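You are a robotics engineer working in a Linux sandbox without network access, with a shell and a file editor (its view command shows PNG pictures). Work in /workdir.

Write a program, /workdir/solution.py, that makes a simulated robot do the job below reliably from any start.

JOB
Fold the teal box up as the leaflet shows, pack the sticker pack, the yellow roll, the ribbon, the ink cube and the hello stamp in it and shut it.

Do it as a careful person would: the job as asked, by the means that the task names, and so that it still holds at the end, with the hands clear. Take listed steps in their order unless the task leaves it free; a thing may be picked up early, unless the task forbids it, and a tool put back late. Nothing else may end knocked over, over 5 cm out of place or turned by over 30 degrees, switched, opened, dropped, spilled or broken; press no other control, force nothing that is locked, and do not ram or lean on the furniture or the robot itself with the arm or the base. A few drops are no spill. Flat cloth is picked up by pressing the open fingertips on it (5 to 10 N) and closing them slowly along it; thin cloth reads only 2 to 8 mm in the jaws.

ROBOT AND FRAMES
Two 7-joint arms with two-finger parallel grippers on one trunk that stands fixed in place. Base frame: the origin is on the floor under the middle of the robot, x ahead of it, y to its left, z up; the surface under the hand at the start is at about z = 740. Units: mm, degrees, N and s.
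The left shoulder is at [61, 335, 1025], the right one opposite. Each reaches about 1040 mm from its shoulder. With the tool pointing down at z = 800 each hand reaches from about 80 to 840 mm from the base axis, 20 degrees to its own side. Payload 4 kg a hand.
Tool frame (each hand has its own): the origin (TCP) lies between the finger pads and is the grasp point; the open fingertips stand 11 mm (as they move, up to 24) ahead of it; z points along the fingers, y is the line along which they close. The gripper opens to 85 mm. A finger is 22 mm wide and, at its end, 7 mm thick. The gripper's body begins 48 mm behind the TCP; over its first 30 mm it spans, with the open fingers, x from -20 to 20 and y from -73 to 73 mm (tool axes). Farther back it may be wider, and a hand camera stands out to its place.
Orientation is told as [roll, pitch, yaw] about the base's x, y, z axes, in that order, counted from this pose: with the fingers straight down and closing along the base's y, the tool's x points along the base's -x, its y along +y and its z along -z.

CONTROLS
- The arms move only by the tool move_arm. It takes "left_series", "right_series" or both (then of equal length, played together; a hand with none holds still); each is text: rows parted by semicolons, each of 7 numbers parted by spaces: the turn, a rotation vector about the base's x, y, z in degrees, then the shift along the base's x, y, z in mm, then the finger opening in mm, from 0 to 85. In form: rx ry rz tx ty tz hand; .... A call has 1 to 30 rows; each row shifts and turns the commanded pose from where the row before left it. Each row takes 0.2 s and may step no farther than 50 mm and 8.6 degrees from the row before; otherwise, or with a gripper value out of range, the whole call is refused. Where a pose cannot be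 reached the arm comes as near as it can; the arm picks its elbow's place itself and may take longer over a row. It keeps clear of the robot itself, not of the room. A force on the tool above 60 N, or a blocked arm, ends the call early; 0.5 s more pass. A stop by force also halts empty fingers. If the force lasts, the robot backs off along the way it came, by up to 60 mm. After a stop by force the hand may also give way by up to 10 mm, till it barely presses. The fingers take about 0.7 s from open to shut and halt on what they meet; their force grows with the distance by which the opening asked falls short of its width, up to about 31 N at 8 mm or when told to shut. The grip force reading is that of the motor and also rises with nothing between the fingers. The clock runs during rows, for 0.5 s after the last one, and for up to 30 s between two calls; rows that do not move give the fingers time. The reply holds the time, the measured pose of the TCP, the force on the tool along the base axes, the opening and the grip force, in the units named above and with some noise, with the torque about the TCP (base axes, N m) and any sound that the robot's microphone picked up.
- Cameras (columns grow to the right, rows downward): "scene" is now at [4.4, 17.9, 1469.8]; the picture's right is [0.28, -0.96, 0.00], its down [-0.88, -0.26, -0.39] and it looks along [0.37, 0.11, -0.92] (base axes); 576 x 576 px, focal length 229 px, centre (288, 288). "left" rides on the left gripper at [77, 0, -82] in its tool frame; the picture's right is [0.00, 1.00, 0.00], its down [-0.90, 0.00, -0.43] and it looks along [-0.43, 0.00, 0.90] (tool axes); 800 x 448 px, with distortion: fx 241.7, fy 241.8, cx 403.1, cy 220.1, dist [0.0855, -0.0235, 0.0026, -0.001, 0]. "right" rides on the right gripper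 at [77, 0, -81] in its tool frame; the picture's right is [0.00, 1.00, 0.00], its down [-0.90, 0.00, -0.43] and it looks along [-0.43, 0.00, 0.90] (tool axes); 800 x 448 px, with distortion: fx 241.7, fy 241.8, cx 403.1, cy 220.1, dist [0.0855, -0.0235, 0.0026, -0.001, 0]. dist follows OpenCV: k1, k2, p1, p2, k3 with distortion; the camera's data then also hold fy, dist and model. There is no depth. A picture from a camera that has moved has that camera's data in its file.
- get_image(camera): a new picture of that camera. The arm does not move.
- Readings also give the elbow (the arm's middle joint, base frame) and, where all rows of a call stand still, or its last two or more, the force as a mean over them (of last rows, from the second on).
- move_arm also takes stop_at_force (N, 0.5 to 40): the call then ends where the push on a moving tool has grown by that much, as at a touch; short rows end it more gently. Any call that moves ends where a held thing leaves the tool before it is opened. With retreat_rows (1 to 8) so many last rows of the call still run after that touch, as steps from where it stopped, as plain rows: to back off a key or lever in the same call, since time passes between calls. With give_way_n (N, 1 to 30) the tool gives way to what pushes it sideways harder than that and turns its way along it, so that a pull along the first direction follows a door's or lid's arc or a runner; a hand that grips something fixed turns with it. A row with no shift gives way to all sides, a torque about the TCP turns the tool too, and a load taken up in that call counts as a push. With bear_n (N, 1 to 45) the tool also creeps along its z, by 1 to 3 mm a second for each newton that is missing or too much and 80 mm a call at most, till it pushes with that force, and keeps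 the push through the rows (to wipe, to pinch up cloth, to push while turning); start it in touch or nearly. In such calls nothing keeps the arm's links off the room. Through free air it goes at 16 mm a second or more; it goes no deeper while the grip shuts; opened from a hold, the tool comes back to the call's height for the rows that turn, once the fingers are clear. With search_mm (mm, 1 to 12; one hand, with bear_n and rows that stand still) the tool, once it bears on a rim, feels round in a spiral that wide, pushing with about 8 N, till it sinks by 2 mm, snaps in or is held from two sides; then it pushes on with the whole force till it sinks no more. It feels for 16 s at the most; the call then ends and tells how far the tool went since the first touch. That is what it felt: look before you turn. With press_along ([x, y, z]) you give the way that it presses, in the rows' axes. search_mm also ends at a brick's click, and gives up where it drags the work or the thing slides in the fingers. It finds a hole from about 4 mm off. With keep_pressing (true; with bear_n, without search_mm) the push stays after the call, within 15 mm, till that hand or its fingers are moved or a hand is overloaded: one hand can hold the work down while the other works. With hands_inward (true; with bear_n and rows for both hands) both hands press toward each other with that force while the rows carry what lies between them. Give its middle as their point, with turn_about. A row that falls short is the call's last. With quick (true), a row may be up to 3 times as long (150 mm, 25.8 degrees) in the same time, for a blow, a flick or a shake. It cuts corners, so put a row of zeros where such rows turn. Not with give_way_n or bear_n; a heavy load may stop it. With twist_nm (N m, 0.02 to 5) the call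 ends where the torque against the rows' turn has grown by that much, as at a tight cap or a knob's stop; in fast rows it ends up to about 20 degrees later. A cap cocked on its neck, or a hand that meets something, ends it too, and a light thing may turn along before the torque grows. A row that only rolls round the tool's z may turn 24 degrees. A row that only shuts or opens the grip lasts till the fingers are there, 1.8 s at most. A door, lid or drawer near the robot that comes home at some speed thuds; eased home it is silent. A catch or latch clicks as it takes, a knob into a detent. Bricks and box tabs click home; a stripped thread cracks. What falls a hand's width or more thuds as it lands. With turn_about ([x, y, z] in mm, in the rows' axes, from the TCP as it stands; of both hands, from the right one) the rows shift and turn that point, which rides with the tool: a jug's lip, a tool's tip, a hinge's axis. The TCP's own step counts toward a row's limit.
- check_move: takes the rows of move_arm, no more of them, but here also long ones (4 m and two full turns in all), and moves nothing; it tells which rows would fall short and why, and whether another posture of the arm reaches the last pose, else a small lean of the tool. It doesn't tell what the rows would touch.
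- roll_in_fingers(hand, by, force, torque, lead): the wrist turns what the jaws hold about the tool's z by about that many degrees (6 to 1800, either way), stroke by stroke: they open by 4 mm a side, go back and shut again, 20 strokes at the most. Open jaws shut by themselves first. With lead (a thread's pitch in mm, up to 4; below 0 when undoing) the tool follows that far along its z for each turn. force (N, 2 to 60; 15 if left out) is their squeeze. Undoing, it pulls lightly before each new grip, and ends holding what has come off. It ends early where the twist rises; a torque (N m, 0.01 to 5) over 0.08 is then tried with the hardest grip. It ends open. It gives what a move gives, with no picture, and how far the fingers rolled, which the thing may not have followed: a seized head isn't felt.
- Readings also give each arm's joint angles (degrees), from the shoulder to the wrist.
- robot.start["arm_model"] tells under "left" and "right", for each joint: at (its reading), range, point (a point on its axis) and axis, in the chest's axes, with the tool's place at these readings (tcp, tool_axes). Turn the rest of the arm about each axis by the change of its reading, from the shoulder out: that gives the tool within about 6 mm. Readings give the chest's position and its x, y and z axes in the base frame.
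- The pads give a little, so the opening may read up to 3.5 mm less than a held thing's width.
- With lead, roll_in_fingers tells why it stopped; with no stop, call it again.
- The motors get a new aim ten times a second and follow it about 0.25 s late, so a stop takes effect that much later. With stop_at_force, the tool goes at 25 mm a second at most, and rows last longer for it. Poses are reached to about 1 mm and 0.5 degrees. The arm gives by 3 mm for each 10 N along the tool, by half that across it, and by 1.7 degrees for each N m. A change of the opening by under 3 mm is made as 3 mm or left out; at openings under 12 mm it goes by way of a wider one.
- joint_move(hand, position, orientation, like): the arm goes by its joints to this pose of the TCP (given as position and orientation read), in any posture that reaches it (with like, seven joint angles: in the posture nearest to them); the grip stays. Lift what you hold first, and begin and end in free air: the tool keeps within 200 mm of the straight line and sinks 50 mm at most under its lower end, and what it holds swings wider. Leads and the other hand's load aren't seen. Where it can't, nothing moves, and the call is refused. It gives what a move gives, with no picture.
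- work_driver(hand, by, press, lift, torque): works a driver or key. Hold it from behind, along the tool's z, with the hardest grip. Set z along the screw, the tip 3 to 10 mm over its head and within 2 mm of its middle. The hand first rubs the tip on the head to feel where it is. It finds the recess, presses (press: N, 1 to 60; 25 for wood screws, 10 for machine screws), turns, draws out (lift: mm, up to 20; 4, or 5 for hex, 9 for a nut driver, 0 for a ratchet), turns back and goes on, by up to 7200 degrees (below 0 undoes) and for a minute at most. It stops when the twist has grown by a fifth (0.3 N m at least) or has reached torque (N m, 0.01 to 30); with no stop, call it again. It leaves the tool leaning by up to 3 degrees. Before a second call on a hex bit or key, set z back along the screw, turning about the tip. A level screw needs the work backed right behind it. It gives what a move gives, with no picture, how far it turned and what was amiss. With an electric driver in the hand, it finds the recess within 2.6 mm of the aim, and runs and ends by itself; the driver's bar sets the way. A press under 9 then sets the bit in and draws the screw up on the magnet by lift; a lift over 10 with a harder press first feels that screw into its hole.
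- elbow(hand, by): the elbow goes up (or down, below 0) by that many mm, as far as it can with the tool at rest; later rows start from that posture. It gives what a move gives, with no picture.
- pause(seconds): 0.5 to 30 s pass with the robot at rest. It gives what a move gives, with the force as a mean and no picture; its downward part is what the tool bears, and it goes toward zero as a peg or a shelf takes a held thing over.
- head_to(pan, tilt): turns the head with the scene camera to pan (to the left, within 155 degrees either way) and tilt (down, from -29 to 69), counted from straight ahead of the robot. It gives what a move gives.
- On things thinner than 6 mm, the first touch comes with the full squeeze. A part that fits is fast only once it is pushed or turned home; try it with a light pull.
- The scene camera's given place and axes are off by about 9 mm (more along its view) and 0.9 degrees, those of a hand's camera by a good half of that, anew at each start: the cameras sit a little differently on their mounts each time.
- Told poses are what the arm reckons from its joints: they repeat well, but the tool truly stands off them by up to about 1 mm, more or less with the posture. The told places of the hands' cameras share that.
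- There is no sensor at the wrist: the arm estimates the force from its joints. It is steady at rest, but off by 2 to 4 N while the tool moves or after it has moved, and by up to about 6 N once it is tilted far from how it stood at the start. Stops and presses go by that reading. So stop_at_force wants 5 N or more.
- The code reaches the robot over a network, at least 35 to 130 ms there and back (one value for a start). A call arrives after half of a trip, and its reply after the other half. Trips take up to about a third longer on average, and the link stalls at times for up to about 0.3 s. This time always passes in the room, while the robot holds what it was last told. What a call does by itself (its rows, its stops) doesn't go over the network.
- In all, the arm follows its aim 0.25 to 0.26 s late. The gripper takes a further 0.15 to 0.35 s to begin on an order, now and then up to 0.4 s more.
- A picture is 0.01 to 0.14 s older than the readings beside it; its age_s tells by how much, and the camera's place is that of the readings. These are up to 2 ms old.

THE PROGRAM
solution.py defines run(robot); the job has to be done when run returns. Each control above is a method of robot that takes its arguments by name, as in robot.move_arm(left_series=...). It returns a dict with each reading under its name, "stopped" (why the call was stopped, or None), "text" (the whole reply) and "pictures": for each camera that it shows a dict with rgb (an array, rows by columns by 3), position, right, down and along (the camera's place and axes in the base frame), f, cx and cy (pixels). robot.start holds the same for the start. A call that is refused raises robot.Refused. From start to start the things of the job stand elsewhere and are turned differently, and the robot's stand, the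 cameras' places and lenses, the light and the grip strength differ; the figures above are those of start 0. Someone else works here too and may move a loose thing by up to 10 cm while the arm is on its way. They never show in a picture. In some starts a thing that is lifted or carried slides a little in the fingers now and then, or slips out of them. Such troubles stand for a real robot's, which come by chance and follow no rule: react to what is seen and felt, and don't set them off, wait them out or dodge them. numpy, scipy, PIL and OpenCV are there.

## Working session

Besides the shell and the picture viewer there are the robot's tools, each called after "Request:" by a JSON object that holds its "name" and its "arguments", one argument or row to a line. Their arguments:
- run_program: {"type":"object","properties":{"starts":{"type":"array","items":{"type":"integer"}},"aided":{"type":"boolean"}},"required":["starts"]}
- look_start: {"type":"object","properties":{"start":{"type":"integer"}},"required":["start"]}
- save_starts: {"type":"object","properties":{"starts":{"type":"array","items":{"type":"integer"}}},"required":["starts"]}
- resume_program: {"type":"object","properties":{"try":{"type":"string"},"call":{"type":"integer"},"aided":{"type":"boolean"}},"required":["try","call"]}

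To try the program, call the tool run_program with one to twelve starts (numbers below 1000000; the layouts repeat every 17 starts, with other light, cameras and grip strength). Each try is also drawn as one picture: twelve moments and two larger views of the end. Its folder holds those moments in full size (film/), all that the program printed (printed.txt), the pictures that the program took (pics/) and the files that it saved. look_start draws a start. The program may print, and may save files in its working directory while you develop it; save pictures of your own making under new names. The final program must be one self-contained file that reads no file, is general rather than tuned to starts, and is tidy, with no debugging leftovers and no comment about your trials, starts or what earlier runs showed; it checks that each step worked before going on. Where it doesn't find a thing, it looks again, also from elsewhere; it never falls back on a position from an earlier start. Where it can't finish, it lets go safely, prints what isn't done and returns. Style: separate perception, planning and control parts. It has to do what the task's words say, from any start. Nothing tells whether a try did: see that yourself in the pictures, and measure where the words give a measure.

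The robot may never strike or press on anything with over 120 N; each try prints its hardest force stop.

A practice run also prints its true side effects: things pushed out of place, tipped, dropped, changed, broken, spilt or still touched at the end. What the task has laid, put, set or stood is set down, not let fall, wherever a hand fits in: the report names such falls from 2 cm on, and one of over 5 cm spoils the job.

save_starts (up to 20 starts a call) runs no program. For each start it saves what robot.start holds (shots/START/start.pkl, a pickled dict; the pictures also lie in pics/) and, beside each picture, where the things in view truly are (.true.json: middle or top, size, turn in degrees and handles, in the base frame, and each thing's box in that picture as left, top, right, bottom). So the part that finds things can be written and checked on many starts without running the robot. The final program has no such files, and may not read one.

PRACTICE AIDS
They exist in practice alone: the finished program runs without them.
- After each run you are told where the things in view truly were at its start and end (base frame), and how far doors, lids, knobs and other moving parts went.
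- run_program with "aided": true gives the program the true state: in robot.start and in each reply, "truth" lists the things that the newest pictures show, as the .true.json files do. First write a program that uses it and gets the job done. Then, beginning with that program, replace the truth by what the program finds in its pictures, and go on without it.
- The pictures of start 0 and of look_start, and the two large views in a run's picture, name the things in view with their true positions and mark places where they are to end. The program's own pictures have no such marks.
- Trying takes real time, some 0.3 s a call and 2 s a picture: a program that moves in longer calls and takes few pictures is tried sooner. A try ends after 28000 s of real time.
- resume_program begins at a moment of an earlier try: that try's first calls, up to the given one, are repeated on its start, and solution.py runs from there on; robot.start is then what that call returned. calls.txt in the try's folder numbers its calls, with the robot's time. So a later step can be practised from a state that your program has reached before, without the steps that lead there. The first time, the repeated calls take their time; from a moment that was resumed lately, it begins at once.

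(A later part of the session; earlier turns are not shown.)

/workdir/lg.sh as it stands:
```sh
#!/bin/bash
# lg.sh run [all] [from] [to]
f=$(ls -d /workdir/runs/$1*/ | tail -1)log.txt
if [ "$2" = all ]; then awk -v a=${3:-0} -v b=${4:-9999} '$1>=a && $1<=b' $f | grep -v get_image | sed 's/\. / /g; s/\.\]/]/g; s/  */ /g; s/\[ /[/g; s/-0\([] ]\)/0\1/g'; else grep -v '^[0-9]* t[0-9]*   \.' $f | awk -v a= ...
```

```bash
cd /workdir && ./lg.sh 049_start14 all 112 126 | cut -c1-220; echo; ./lg.sh 049_start14 all 160 192 | cut -c1-200;  echo; ./lg.sh 049_start0 all 160 222 | cut -c1-180
```

```text
112 t248 M 0.56 0.61 all 0.59 [447.1 -236 -0.7] err [-0.9 0 0.3] fs 84/84 ns 79/85 ffe 84/126 fbe 90/88 nfe 84/86 nbe 89/88 front 38/38 rim 27/45 inner 32/11
113 t261 travel 1380 l [-42 169 124] F[-1 -1 0] w40.0 r [1 -57 23] F[0 -3 35] w0.0 
114 t262 act 1550 l [-42 169 63] F[-1 0 0] w40.0 r [1 -57 23] F[0 -2 34] w0.0 
115 t268 act 1551 l [-41 64 60] F[0 3 6] w34.8 r [1 -57 23] F[1 -2 34] w0.0 
116 t270 act 1553 l [-41 66 55] F[1 1 2] w31.2 r [1 -59 24] F[-2 -3 3] w0.0 stopped in row 4 (left hand): the held thing left the tool; the commanded pose is now the measured one 
117 t271 act 1553 l [-41 67 54] F[1 0 4] w30.8 r [1 -59 24] F[-3 -4 2] w0.0 stopped in row 2 (left hand): the held thing left the tool; the commanded pose is now the measured one 
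118 t272 act 1553 l [-41 67 53] F[1 1 7] w30.4 r [1 -59 23] F[-3 -7 39] w0.0 
119 t274 act 1553 l [-42 70 46] F[1 0 6] w24.0 r [1 -59 23] F[-3 -7 39] w0.0 
120 t276 act 1553 l [-42 72 38] F[-1 1 0] w22.4 r [1 -59 24] F[-2 -3 2] w0.0 stopped in row 5 (left hand): the held thing left the tool; the commanded pose is now the measured one 
121 t278 act 1553 l [-42 72 38] F[-1 -1 0] w22.4 r [1 -59 23] F[-3 -7 40] w0.0 
122 t279 act 1553 l [-42 73 38] F[-2 0 8] w20.8 r [1 -59 23] F[-3 -7 40] w0.0 
123 t280 act 1553 l [-42 74 39] F[-1 -3 7] w18.8 r [1 -59 23] F[-3 -7 40] w0.0 
124 t282 act 1554 l [-42 74 39] F[-1 -3 7] w18.4 r [1 -59 23] F[-3 -6 40] w0.0 
124 t282 !! locking the front wall: the inner wall does not lie against the outer one
125 t285 release 1427 l [-42 74 39] F[2 0 2] w46.4 r [1 -59 23] F[-3 -6 40] w0.0 
126 t287 release 1429 l [-42 79 151] F[0 2 0] w46.0 r [1 -59 23] F[-2 -6 40] w0.0 

160 t376 press 1266 l [-41 168 125] F[-2 0 1] w40.0 r [1 -59 23] F[-2 -4 36] w0.0 
161 t376 M 0.66 all 0.66 [447.4 -233 -0.4] err [0.4 2 0.6] fs 87/84 ns 85/85 ffe 85/85 fbe 89/88 nfe 85/86 nbe 89/88 front 55/52 rim 41/57 inner 71/54
162 t379 act 1550 l [-42 169 63] F[-1 0 0] w40.0 r [0 -60 23] F[-2 -4 36] w0.0 
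163 t384 act 1551 l [-41 65 58] F[-1 2 3] w34.0 r [0 -60 23] F[-2 -4 36] w0.0 
164 t386 act 1553 l [-41 69 51] F[0 0 4] w28.0 r [0 -60 23] F[-2 -4 36] w0.0 
165 t388 act 1553 l [-42 72 46] F[1 -1 3] w24.4 r [0 -60 23] F[-2 -4 36] w0.0 
166 t389 act 1553 l [-41 73 39] F[1 -1 3] w20.8 r [0 -60 23] F[-2 -4 36] w0.0 
167 t391 act 1553 l [-42 73 38] F[0 -3 8] w17.2 r [0 -60 23] F[-2 -3 36] w0.0 
168 t393 act 1553 l [-42 75 38] F[-1 -5 6] w13.2 r [0 -60 23] F[-2 -3 36] w0.0 
169 t395 act 1554 l [-42 77 38] F[-1 -3 8] w9.2 r [0 -60 23] F[-1 -3 36] w0.0 
170 t396 let_go 1360 l [-41 77 37] F[-2 -1 9] w9.2 r [-2 -60 36] F[1 -1 -4] w0.0 
171 t397 travel 1379 l [-41 78 37] F[-2 -2 8] w9.2 r [-3 -61 106] F[-1 -2 -2] w0.0 
172 t399 travel 1380 l [-41 78 38] F[-1 -2 7] w9.2 r [53 75 105] F[-1 0 -1] w0.0 
173 t400 press_tabs_home 1566 l [-41 78 38] F[-1 -2 8] w9.2 r [53 75 82] F[-1 0 -2] w0.0 
174 t402 press_tabs_home 1568 l [-41 78 37] F[-1 -2 8] w9.2 r [54 75 75] F[-5 -2 12] w0.0 
175 t404 press_tabs_home 1570 l [-41 78 37] F[0 -2 7] w9.2 r [54 75 75] F[-7 -2 22] w0.0 
176 t406 press_tabs_home 1571 l [-41 78 38] F[0 -1 0] w13.2 r [54 75 73] F[-4 -1 18] w0.0 heard: click, click 
177 t411 press_tabs_home 1575 l [-41 79 101] F[1 0 0] w40.0 r [54 75 73] F[-4 -1 18] w0.0 time: 411.4
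178 t413 press_tabs_home 1575 l [-42 80 102] F[1 1 1] w40.0 r [54 76 73] F[-9 -3 36] w0.0 time: 412.6
179 t415 press_tabs_home 1575 l [-42 139 130] F[-1 0 0] w40.0 r [55 76 72] F[-11 -4 54] w0.0 
180 t417 press_tabs_home 1577 l [-41 138 129] F[-1 0 0] w40.0 r [55 75 73] F[-1 0 10] w0.0 
181 t418 press_tabs_home 1578 l [-41 139 129] F[0 0 0] w40.0 r [-1 -92 129] F[-1 0 -4] w0.0 
183 t418 M 0.65 0.87 all 0.79 [449.7 -233.6 -0.9] err [-0.3 -0.6 0.1] fs 91/90 ns 89/90 ffe 85/90 fbe 91/88 nfe 84/90 nbe 89/88 front 90/89 rim 82/95 inner 98/84
183 t418 ===== 4 the back wall
184 t433 travel 1380 l [0 115 105] F[-2 0 1] w0.0 r [-1 -121 84] F[0 -3 -2] w0.0 
186 t433 M 0.69 0.73 all 0.74 [449.5 -232.6 -0.9] err [-0.5 0.4 0.1] fs 90/90 ns 90/90 ffe 85/90 fbe 89/88 nfe 84/90 nbe 90/88 front 93/89 rim 82/95 inner 98/84
187 t435 get_set 1442 l [0 114 105] F[-2 -1 1] w0.0 r [-1 -121 29] F[-1 -2 -1] w0.0 
188 t438 get_set 1443 l [1 115 105] F[-2 0 0] w0.0 r [-1 -121 23] F[-6 -4 30] w0.0 
189 t440 press 1258 l [1 115 105] F[-1 -1 0] w0.0 r [-1 -121 23] F[-10 -5 58] w0.0 
190 t440 press 1266 l [1 115 104] F[-2 0 0] w0.0 r [0 -122 24] F[-2 -4 4] w0.0 stopped in row 1 (right hand): the force on the tool passed its limit at 62 N (the readings are from after the stop); the
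190 t440 !! creasing the back wall: stopped in row 1 (right hand): the force on the tool passed its limit at 62 N (the readings are from after the stop); the commanded pose is now the measured one
191 t442 release 1429 l [1 115 150] F[-1 0 1] w0.0 r [0 -122 24] F[-2 -4 4] w0.0 
192 t444 release 1429 l [1 115 150] F[-1 0 1] w0.0 r [0 -122 148] F[1 -1 -3] w0.0 

160 t344 M 0.68 0.69 all 0.71 [415 -241.7 -1.1] err [-1.4 -1.2 -0.1] fs 89/89 ns 91/89 ffe 83/90 fbe 91/89 nfe 84/90 nbe 92/88 front 89/89 rim 82/81 inner 98/98 back 39/39
160 t344 ===== 5 the wings and the flap
161 t350 let_go 1360 l [0 39 187] F[1 -1 -1] w0.0 r [0 -118 36] F[0 3 -1] w0.0 
162 t351 travel 1379 l [0 39 187] F[0 -1 -1] w0.0 r [-1 -119 130] F[1 3 -2] w0.0 
163 t355 travel 1380 l [0 39 187] F[0 -1 -2] w0.0 r [-99 -219 131] F[1 3 0] w60.5 
164 t360 travel 1380 l [-7 -157 106] F[0 -1 -1] w0.0 r [-99 -219 105] F[0 2 -1] w60.5 
166 t360 M 0.78 0.77 all 0.80 [415 -241.9 -1.2] err [-1.4 -0.6 -0.2] fs 87/89 ns 90/89 ffe 83/90 fbe 91/89 nfe 84/90 nbe 88/88 front 89/89 rim 82/81 inner 98/98 back 39/39
167 t362 get_set 1442 l [-7 -157 50] F[0 0 1] w0.0 r [-98 -219 106] F[0 2 -1] w60.5 
168 t363 get_set 1443 l [-7 -157 34] F[1 1 0] w0.0 r [-98 -219 105] F[0 2 0] w60.5 
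169 t365 press 1258 l [-6 -158 26] F[-3 3 6] w0.0 r [-98 -219 106] F[1 2 -1] w60.5 
170 t366 press 1266 l [-6 -158 25] F[-4 7 15] w0.0 r [-99 -219 106] F[0 2 -1] w60.5 
171 t368 press 1266 l [-6 -158 24] F[-2 6 22] w0.0 r [-99 -219 106] F[1 2 -1] w60.5 
172 t369 press 1266 l [-6 -158 24] F[-1 1 20] w0.0 r [-99 -219 106] F[1 2 0] w60.5 
173 t369 M 0.78 all 0.78 [415.4 -243.2 -1.3] err [-1 -0.2 -0.3] fs 89/89 ns 89/89 ffe 83/90 fbe 89/89 nfe 84/90 nbe 88/88 front 89/89 rim 82/81 inner 98/98 back 39/39
174 t371 crack 1457 l [-6 -157 24] F[-1 1 20] w0.0 r [-99 -219 51] F[0 2 1] w60.5 
175 t372 crack 1458 l [-6 -157 24] F[-1 1 20] w0.0 r [-98 -219 36] F[1 3 1] w60.5 
176 t374 crack 1460 l [-6 -157 24] F[-1 1 20] w0.0 r [-90 -217 24] F[-5 1 6] w61.6 
177 t376 crack 1461 l [-6 -157 24] F[7 -2 17] w0.0 r [-85 -217 23] F[-14 0 7] w63.6 
178 t378 crack 1465 l [-6 -155 24] F[6 0 16] w0.0 r [-83 -218 22] F[-18 -3 8] w64.4 
179 t381 crack 1467 l [-4 -154 25] F[7 2 18] w0.0 r [-74 -218 39] F[-16 -2 0] w63.3 
180 t384 crack 1468 l [-4 -154 24] F[-1 6 20] w0.0 r [-93 -218 36] F[1 1 -1] w60.5 
181 t387 act 1478 l [-4 -154 24] F[-1 6 20] w0.0 r [-67 -218 52] F[-1 1 -2] w60.5 
182 t393 act 1479 l [-4 -154 24] F[-1 5 20] w0.0 r [-26 -220 37] F[0 1 2] w60.5 
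183 t398 act 1480 l [-4 -154 24] F[-1 5 20] w0.0 r [10 -220 126] F[0 2 -2] w60.5 
185 t398 M 0.75 0.75 all 0.78 [412.4 -239.2 1.6] err [-0.1 -0.3 -0.4] fs 89/89 ns 89/89 ffe 83/90 fbe 89/89 nfe 84/90 nbe 89/88 front 89/89 rim 82/81 inner 98/98 back 38/39 nw 10/1
186 t404 travel 1380 l [-9 -158 24] F[0 5 20] w0.0 r [-98 -218 105] F[1 1 1] w60.5 
187 t406 act 1476 l [-9 -158 24] F[0 5 20] w0.0 r [-97 -217 36] F[0 2 0] w60.5 
188 t409 act 1478 l [-7 -158 24] F[1 3 18] w0.0 r [-71 -219 53] F[-8 -1 4] w62.4 
189 t416 act 1479 l [-7 -158 24] F[1 3 18] w0.0 r [-26 -221 38] F[0 2 4] w60.8 
190 t420 act 1480 l [-7 -158 24] F[1 3 18] w0.0 r [9 -221 125] F[0 2 -2] w60.5 
192 t420 M 0.82 0.66 all 0.74 [413.6 -239.3 1.7] err [0.1 -0.1 -0.3] fs 89/89 ns 89/89 ffe 83/90 fbe 88/89 nfe 84/90 nbe 88/88 front 88/89 rim 82/81 inner 97/98 back 38/38 nw 91/91
193 t425 travel 1380 l [-8 -158 24] F[2 3 18] w0.0 r [-98 -219 105] F[1 1 0] w60.5 
194 t427 act 1476 l [-8 -158 24] F[1 3 18] w0.0 r [-98 -219 35] F[0 2 0] w60.5 
195 t431 act 1478 l [-9 -158 24] F[1 3 18] w0.0 r [-67 -219 53] F[-1 -1 -2] w60.5 
196 t437 act 1479 l [-9 -158 24] F[1 3 18] w0.0 r [-25 -221 36] F[1 2 4] w60.8 
197 t441 act 1480 l [-9 -158 24] F[1 3 18] w0.0 r [11 -221 125] F[0 2 -2] w60.5 
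199 t441 M 0.77 0.70 all 0.75 [413.5 -239.4 1.7] err [0 0.8 -0.3] fs 89/89 ns 89/89 ffe 83/90 fbe 88/89 nfe 84/90 nbe 88/88 front 88/89 rim 82/81 inner 97/98 back 37/38 nw 98/98
200 t447 travel 1380 l [-8 -158 24] F[1 3 18] w0.0 r [99 -218 105] F[-1 1 0] w60.5 
201 t448 crack 1457 l [-9 -158 24] F[1 3 18] w0.0 r [98 -218 50] F[-1 2 0] w60.5 
202 t449 crack 1458 l [-9 -158 24] F[1 3 18] w0.0 r [99 -218 36] F[1 2 1] w60.5 
203 t451 crack 1460 l [-9 -158 24] F[1 4 18] w0.0 r [90 -219 24] F[6 3 1] w61.6 
204 t453 crack 1461 l [-10 -159 24] F[-8 4 20] w0.0 r [86 -221 25] F[16 0 -1] w63.3 
205 t454 crack 1465 l [-11 -159 24] F[-9 4 21] w0.0 r [85 -222 25] F[17 -2 -1] w63.6 
206 t457 crack 1467 l [-11 -160 24] F[-9 3 20] w0.0 r [79 -222 41] F[16 -2 2] w63.3 
207 t459 crack 1468 l [-12 -159 24] F[-1 1 18] w0.0 r [93 -219 36] F[0 1 -1] w60.5 
208 t463 act 1478 l [-12 -159 24] F[-1 1 18] w0.0 r [71 -218 53] F[7 3 0] w61.6 
209 t469 act 1479 l [-12 -160 24] F[-1 0 18] w0.0 r [27 -220 39] F[2 4 5] w61.3 
210 t474 act 1480 l [-12 -160 24] F[-1 0 19] w0.0 r [-10 -221 125] F[0 2 -1] w60.5 
212 t474 M 0.75 0.66 all 0.72 [414.5 -241.4 0.2] err [0.6 0.4 -0.8] fs 90/89 ns 89/89 ffe 83/90 fbe 88/89 nfe 84/90 nbe 86/88 front 88/89 rim 82/81 inner 97/98 back 37/38 fw 89/90 
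213 t479 travel 1380 l [-8 -158 24] F[-1 0 18] w0.0 r [98 -217 104] F[-1 1 0] w60.5 
214 t481 act 1476 l [-8 -158 24] F[-1 1 18] w0.0 r [97 -218 35] F[0 2 0] w60.5 
215 t485 act 1478 l [-8 -158 24] F[-1 1 19] w0.0 r [66 -219 53] F[0 3 0] w60.5 
216 t491 act 1479 l [-9 -158 24] F[-1 0 18] w0.0 r [26 -221 37] F[2 3 2] w61.3 
217 t495 act 1480 l [-9 -158 24] F[-1 1 18] w0.0 r [-10 -221 125] F[0 2 -1] w60.5 
219 t495 M 0.69 0.53 all 0.61 [414.9 -241.4 0 ] err [0.9 0.5 -1 ] fs 90/89 ns 88/89 ffe 83/90 fbe 88/89 nfe 84/90 nbe 86/88 front 88/89 rim 82/81 inner 97/98 back 37/38 fw 96/97 nw
220 t503 travel 1380 l [-8 -158 24] F[-1 0 18] w0.0 r [39 -295 106] F[0 4 0] w60.5 
221 t504 crack 1457 l [-8 -158 24] F[-1 1 19] w0.0 r [39 -295 51] F[-1 2 -1] w60.5 
222 t505 crack 1458 l [-8 -158 24] F[-1 0 18] w0.0 r [39 -294 36] F[0 2 0] w60.5 
```

```bash
cd /workdir && ./lg.sh 049_start10 | tail -12 | cut -c1-200; ./lg.sh 049_start4 all 227 242 | cut -c1-150; grep -n -A22 'def flap\|def crack\|def wing' dev/steps.py | head -90
```

```text
40 t78 M 0.84 0.70 all 0.80 [451.1 -240.6 0. ] err [-0.9 1.4 0. ] fs 81/83 ffe -14/-15 fbe -16/-15
43 t82 M 0.89 0.72 all 0.83 [451.2 -241.4 0. ] err [-0.8 0.6 0. ] fs 81/83 ffe -16/-15 fbe -16/-15
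49 t90 M 0.90 all 0.90 [450.9 -241.2 -0. ] err [-1.1 0.8 -0. ] fs 83/83 ffe -16/-15 fbe -16/-15
61 t120 M 0.82 0.75 all 0.82 [454.4 -242.8 -0.6] err [0.4 -0.8 0.4] fs 83/83 ns 83/84 ffe -15/-15 fbe -16/-15 nfe -25/-55 nbe -28/-26
61 t120 ===== 2 the ears
66 t132 M 0.87 0.64 all 0.79 [451.7 -242.9 -0.8] err [-0.3 -0.9 0.2] fs 82/83 ns 84/84 ffe -16/-15 fbe -15/-15 nfe -26/-26 nbe -26/-26
73 t142 M 0.72 all 0.72 [452.9 -243.5 -0.5] err [-0.1 -0.5 0.5] fs 83/83 ns 85/84 ffe -16/-15 fbe -15/-15 nfe -25/-26 nbe -26/-26
78 t154 M 0.85 0.66 all 0.77 [452.2 -243.2 -0.5] err [-0.8 -0.2 0.5] fs 82/73 ns 84/84 ffe -16/-15 fbe 20/88 nfe -27/-25 nbe -27/-26
85 t170 M 0.85 0.67 all 0.78 [452.2 -243.2 -0.5] err [-0.8 -0.2 0.5] fs 82/73 ns 84/84 ffe -16/-15 fbe 12/92 nfe -27/-25 nbe -27/-26
92 t187 M 0.85 0.67 all 0.78 [452.3 -243.2 -0.5] err [-0.7 -0.2 0.5] fs 83/73 ns 84/84 ffe -16/-15 fbe 8/95 nfe -27/-25 nbe -27/-26
99 t205 M 0.84 0.66 all 0.78 [452.3 -243.1 -0.5] err [-0.7 -0.1 0.5] fs 84/72 ns 84/84 ffe -16/-15 fbe 4/97 nfe -27/-25 nbe -27/-26
99 t205 !! Stopped at the ears folding the far back ear did not work
227 t524 M 0.80 0.26 all 0.73 [385.5 -253.7 -0.1] err [0.4 1 -0.1] fs 90/89 ns 90/89 ffe 82/90 fbe 90/86 nfe 82/90 nbe 89/86 front 88/89 rim 82/85 inn
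227 t524 ===== 5 the wings and the flap
228 t530 let_go 1360 l [0 40 187] F[2 0 0] w0.0 r [-1 -119 36] F[0 1 0] w0.0 
229 t531 travel 1379 l [0 40 187] F[2 0 0] w0.0 r [0 -119 130] F[0 1 0] w0.0 
230 t535 travel 1380 l [0 40 187] F[3 0 1] w0.0 r [-98 -219 130] F[0 -1 0] w60.0 
231 t539 travel 1380 l [-7 -156 106] F[2 0 1] w0.0 r [-98 -219 105] F[-1 0 2] w60.0 
233 t539 M 0.87 0.78 all 0.85 [384.6 -254.5 0 ] err [-0.4 0.8 0 ] fs 89/89 ns 90/89 ffe 82/90 fbe 88/86 nfe 82/90 nbe 88/86 front 88/89 rim 82/85 inne
234 t542 get_set 1442 l [-6 -156 52] F[3 0 2] w0.0 r [-98 -218 105] F[-1 0 2] w60.0 
235 t543 get_set 1443 l [-6 -156 33] F[1 0 2] w0.0 r [-98 -218 105] F[-1 0 2] w60.0 
236 t545 press 1258 l [-6 -157 26] F[1 3 6] w0.0 r [-98 -218 105] F[-1 0 2] w60.0 
237 t546 press 1266 l [-6 -157 25] F[-1 6 14] w0.0 r [-98 -218 105] F[-1 0 2] w60.0 
238 t548 press 1266 l [-6 -157 25] F[-3 7 22] w0.0 r [-98 -218 105] F[-1 0 2] w60.0 
239 t549 press 1266 l [-6 -157 25] F[-2 1 19] w0.0 r [-98 -218 105] F[-1 0 2] w60.0 
239 t549 !! folding the near wing: the card is not held down
240 t551 release 1429 l [-6 -157 25] F[-2 0 20] w0.0 r [-98 -218 151] F[-1 0 -1] w60.0 
241 t553 release 1429 l [-7 -150 150] F[1 0 0] w0.0 r [-98 -218 150] F[0 0 -2] w60.0 
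242 t557 travel 1380 l [-1 149 200] F[1 0 1] w0.0 r [0 -171 199] F[-1 0 -1] w0.0 
29:def crack(c, f, push=16):
30-    h, n, g = f.h, f.len, other(f.h)
31-    settle(c, h, f.at(n+6, 12, 6))
32-    c.go(h, f.at(n+6, -2, 6), f.at(n-4, -2, 6), step=4)
33-    c.move(**{h: [f.at(n-push, -2, 6), STILL, STILL], g: [c.by(g, *(8*f.out))]}, step=3); c.say(h, 'push')
34-    def P(a, r, lead): return f.at(r*cosd(a)-lead*sind(a), 0.6+r*sind(a)+lead*cosd(a), 6)
35-    lead = 1.5-2.5*f.out[0]
36-    c.go(h, *[P(a, n-push, lead) for a in (0,4,8,12,16,20,24,28,32,36,40)], STILL, STILL, step=3, tag='lift')
37-    c.go(h, P(30, n-push+4, lead-2), P(22, n-push+5, lead/2-2), P(16, n-push+6, lead/2-3), P(16, n+4, 0), f.at(n+5, 2.5), step=4)
38-def lift60(c, f):
39-    h, n, g = f.h, f.len, other(f.h)
40-    c.go(h, f.at(n-8, 2.5), *[f.at(n*cosd(a)-8, max(2.8, n*sind(a)-7)) for a in (15,20,25,32,40,50,60)], step=5)
41-    c.move(**{h: [STILL, STILL], g: [c.by(g, *(-8*f.out))]}); c.say(h, '60')
42-def swing(c, f, top, wait=15):
43-    h, n = f.h, f.len
44-    c.go(h, *[f.arc(a) for a in range(70, top, 8)], f.arc(top), *[STILL]*wait, tag='over')
45-    c.look(other(h), tag='held')
46-    c.go(h, *[f.arc(a) for a in range(top-12, 99, -12)], f.at(8, n-5, k=1), f.at(22, n-3, k=1), step=12)
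47-    c.look(other(h), tag='rest')
48-def shift(c, h, x, y):
49-    p = c.at(h); o = c.cmd[h][1]; o = (o[0]-c.yaw, *(c.K[:2,:2].T @ o[1:]))
50-    c.frame(x, y, 0)
51-    c.go(h, (p, o), STILL, step=20)
```

```bash
cd /workdir; wc -l src/*.py; cat mk.sh lg.sh; ls; ls tries 2>/dev/null | tail -20
```

```text
  139 src/p0_model.py
  519 src/p1_perception.py
  487 src/p2_planning.py
  654 src/p3_control.py
 1799 total
#!/bin/bash
# mk.sh [run|-] [call | sN (start of step N)] [stop-after|-] [experiment file]
cd /workdir; cat src/p*.py dev/hook.py $4 > solution.py
if [ -n "$1" ] && [ "$1" != - ]; then
python3 - "$1" "$2" <<'PY'
import sys, glob, pickle, os
d = sorted(glob.glob('/workdir/runs/%s*/' % sys.argv[1]))[-1]; k = sys.argv[2]
if os.path.exists(d+'states.pkl'):
    S = pickle.load(open(d+'states.pkl', 'rb'))
    st = next(s for n, s in sorted(S.items()) if s[1] == int(k[1:])) if k[0] == 's' else S[int(k)]
else:
    i, n, state, box, aims = pickle.load(open(d+'state%s.pkl' % k[1:], 'rb')); st = (n, i, dict(state, box=box, aims=aims))
pickle.dump(st, open('/workdir/dev/resume.pkl', 'wb')); print(d, 'call', st[0], 'step', st[1])
PY
sed -i "s#^_RESUME = None#_RESUME = '/workdir/dev/resume.pkl'#" solution.py; fi
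if [ -n "$3" ] && [ "$3" != - ]; then sed -i "s#^_STOP_AFTER = None#_STOP_AFTER = $3#" solution.py; fi
python3 -c "import solution"
#!/bin/bash
# lg.sh run [all] [from] [to]
f=$(ls -d /workdir/runs/$1*/ | tail -1)log.txt
if [ "$2" = all ]; then awk -v a=${3:-0} -v b=${4:-9999} '$1>=a && $1<=b' $f | grep -v get_image | sed 's/\. / /g; s/\.\]/]/g; s/  */ /g; s/\[ /[/g; s/-0\([] ]\)/0\1/g'; else grep -v '^[0-9]* t[0-9]*   \.' $f | awk -v a=${3:-0} -v b=${4:-9999} '$1>=a && $1<=b' | sed 's/  */ /g; s/\[ /[/g'; fi | cut -c1-${W:-260}
dev
last.sh
lg.sh
mk.sh
mont.py
pics
runs
shots
solution.py
src
start0
```

```bash
cd /workdir; cat src/p0_model.py
```

```text
"""Folds the teal mailer box, packs five things in it and shuts it.

Lengths are in mm, angles in degrees, forces in N.  The box frame has its origin on the table
under the middle of the box's base; v points to the front wall, u to the far side and z up.
"""
import itertools
import math
import re
from collections import namedtuple

import cv2
import numpy as np
from scipy.spatial.transform import Rotation

LEFT, RIGHT = 'left', 'right'
HANDS = (LEFT, RIGHT)
TABLE_TOP = 740.0


class Setback(Exception):
    """A try at a step went wrong; the step may be tried again."""


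class Failure(Exception):
    """A step cannot be done."""


def vec(*values):
    return np.array(values, float)


def sind(angle):
    return math.sin(math.radians(angle))


def cosd(angle):
    return math.cos(math.radians(angle))


def wrap(angle, period=360):
    return (angle + period / 2) % period - period / 2


def rotation(vector):
    """The matrix of a rotation vector in degrees."""
    return cv2.Rodrigues(np.radians(np.asarray(vector, float)))[0]


def about_z(angle):
    return rotation((0, 0, angle))


def other(hand):
    return LEFT if hand == RIGHT else RIGHT


# ======================================================================================
# The box
# ======================================================================================

CARD = 3.0
Panel = namedtuple('Panel', 'parent point axis outline')


def _panels():
    """Each panel of the flat blank: its hinge on its parent and its convex outline."""
    def span(half, v0, v1):
        return [(-half, v0), (half, v0), (half, v1), (-half, v1)]

    panels = {
        'base': Panel(None, None, None, span(86, -81, 81)),
        'front': Panel('base', (0, 81), (1, 0, 0), span(87.2, 81, 126.5)),
        'rim': Panel('front', (0, 126.5), (1, 0, 0), span(83, 126.5, 133.5)),
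        'inner': Panel('rim', (0, 133.5), (1, 0, 0), [(-82.8, 133.5), (82.8, 133.5), (80, 176), (-80, 176)]),
        'back': Panel('base', (0, -81), (-1, 0, 0), span(86, -126, -81)),
        'lid': Panel('back', (0, -126), (-1, 0, 0), span(81, -277, -126)),
        'flap': Panel('lid', (0, -277), (-1, 0, 0), [(-65.4, -315.4), (65.4, -315.4), (77.8, -277), (-77.8, -277)]),
    }
    for side, s in (('far', 1), ('near', -1)):
        def mirrored(*outline):
            return [(s * u, v) for u, v in outline][::s]

        panels[side + ' side'] = Panel('base', (86 * s, 0), (0, -s, 0), mirrored(
            (86, -79), (130.9, -79), (130.9, 77.5), (86, 77.5)))
        panels[side + ' front ear'] = Panel(side + ' side', (0, 77.5), (1, 0, 0), mirrored(
            (89, 77.5), (128.5, 77.5), (128.5, 117.2), (118.6, 136.9), (89, 136.9)))
        panels[side + ' back ear'] = Panel(side + ' side', (0, -79), (-1, 0, 0), mirrored(
            (89.4, -130.3), (118.8, -130.3), (129.2, -110.3), (129.2, -79), (89.4, -79)))
        panels[side + ' wing'] = Panel('lid', (81 * s, 0), (0, -s, 0), mirrored(
            (81, -273), (118.6, -257.7), (118.6, -173.3), (107.5, -152), (93.8, -136.8), (81, -132)))
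        panels[side + ' tab'] = Panel('inner', (0, 176), (1, 0, 0), mirrored(
            (30, 176), (63, 176), (63, 179), (30, 179)))
    return panels


PANELS = _panels()


class Box(namedtuple('Box', 'x y yaw angles on_lid', defaults=({}, False))):
    """Where the box is on the table and how far each crease is folded.

    With `on_lid`, the back wall and the lid lie on the table and the tray is tipped up instead.
    """

    @property
    def origin(self):
        return vec(self.x, self.y, TABLE_TOP)

    def moved(self, x, y, yaw):
        return self._replace(x=x, y=y, yaw=yaw)

    def folded(self, angles):
        return self._replace(angles={**self.angles, **angles})

    def angle(self, name):
        return self.angles.get(name, 0.0)

    def to_base(self, points):
        return np.asarray(points, float) @ about_z(self.yaw).T + self.origin

    def from_base(self, points):
        return (np.asarray(points, float) - self.origin) @ about_z(self.yaw)

    def distance_to(self, box):
        """How far the box's front and back ends lie from those of another place, at most."""
        ends = [(0, 150, 0), (0, -200, 0)]
        return np.linalg.norm(self.to_base(ends) - box.to_base(ends), axis=1).max()

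    def frames(self):
        """For each panel, the turn and the shift that take it from the flat blank to its place."""
        def hinged(frame, panel, angle):
            fold, point = rotation(vec(*panel.axis) * angle), vec(*panel.point, CARD / 2)
            return frame[0] @ fold, frame[0] @ (point - fold @ point) + frame[1]

        frames = {'base': hinged((about_z(self.yaw), self.origin), PANELS['back'], -self.angle('back') * self.on_lid)}
        for name, panel in PANELS.items():
            if panel.parent:
                frames[name] = hinged(frames[panel.parent], panel, self.angle(name))
        return np.array([f[0] for f in frames.values()]), np.array([f[1] for f in frames.values()])
```

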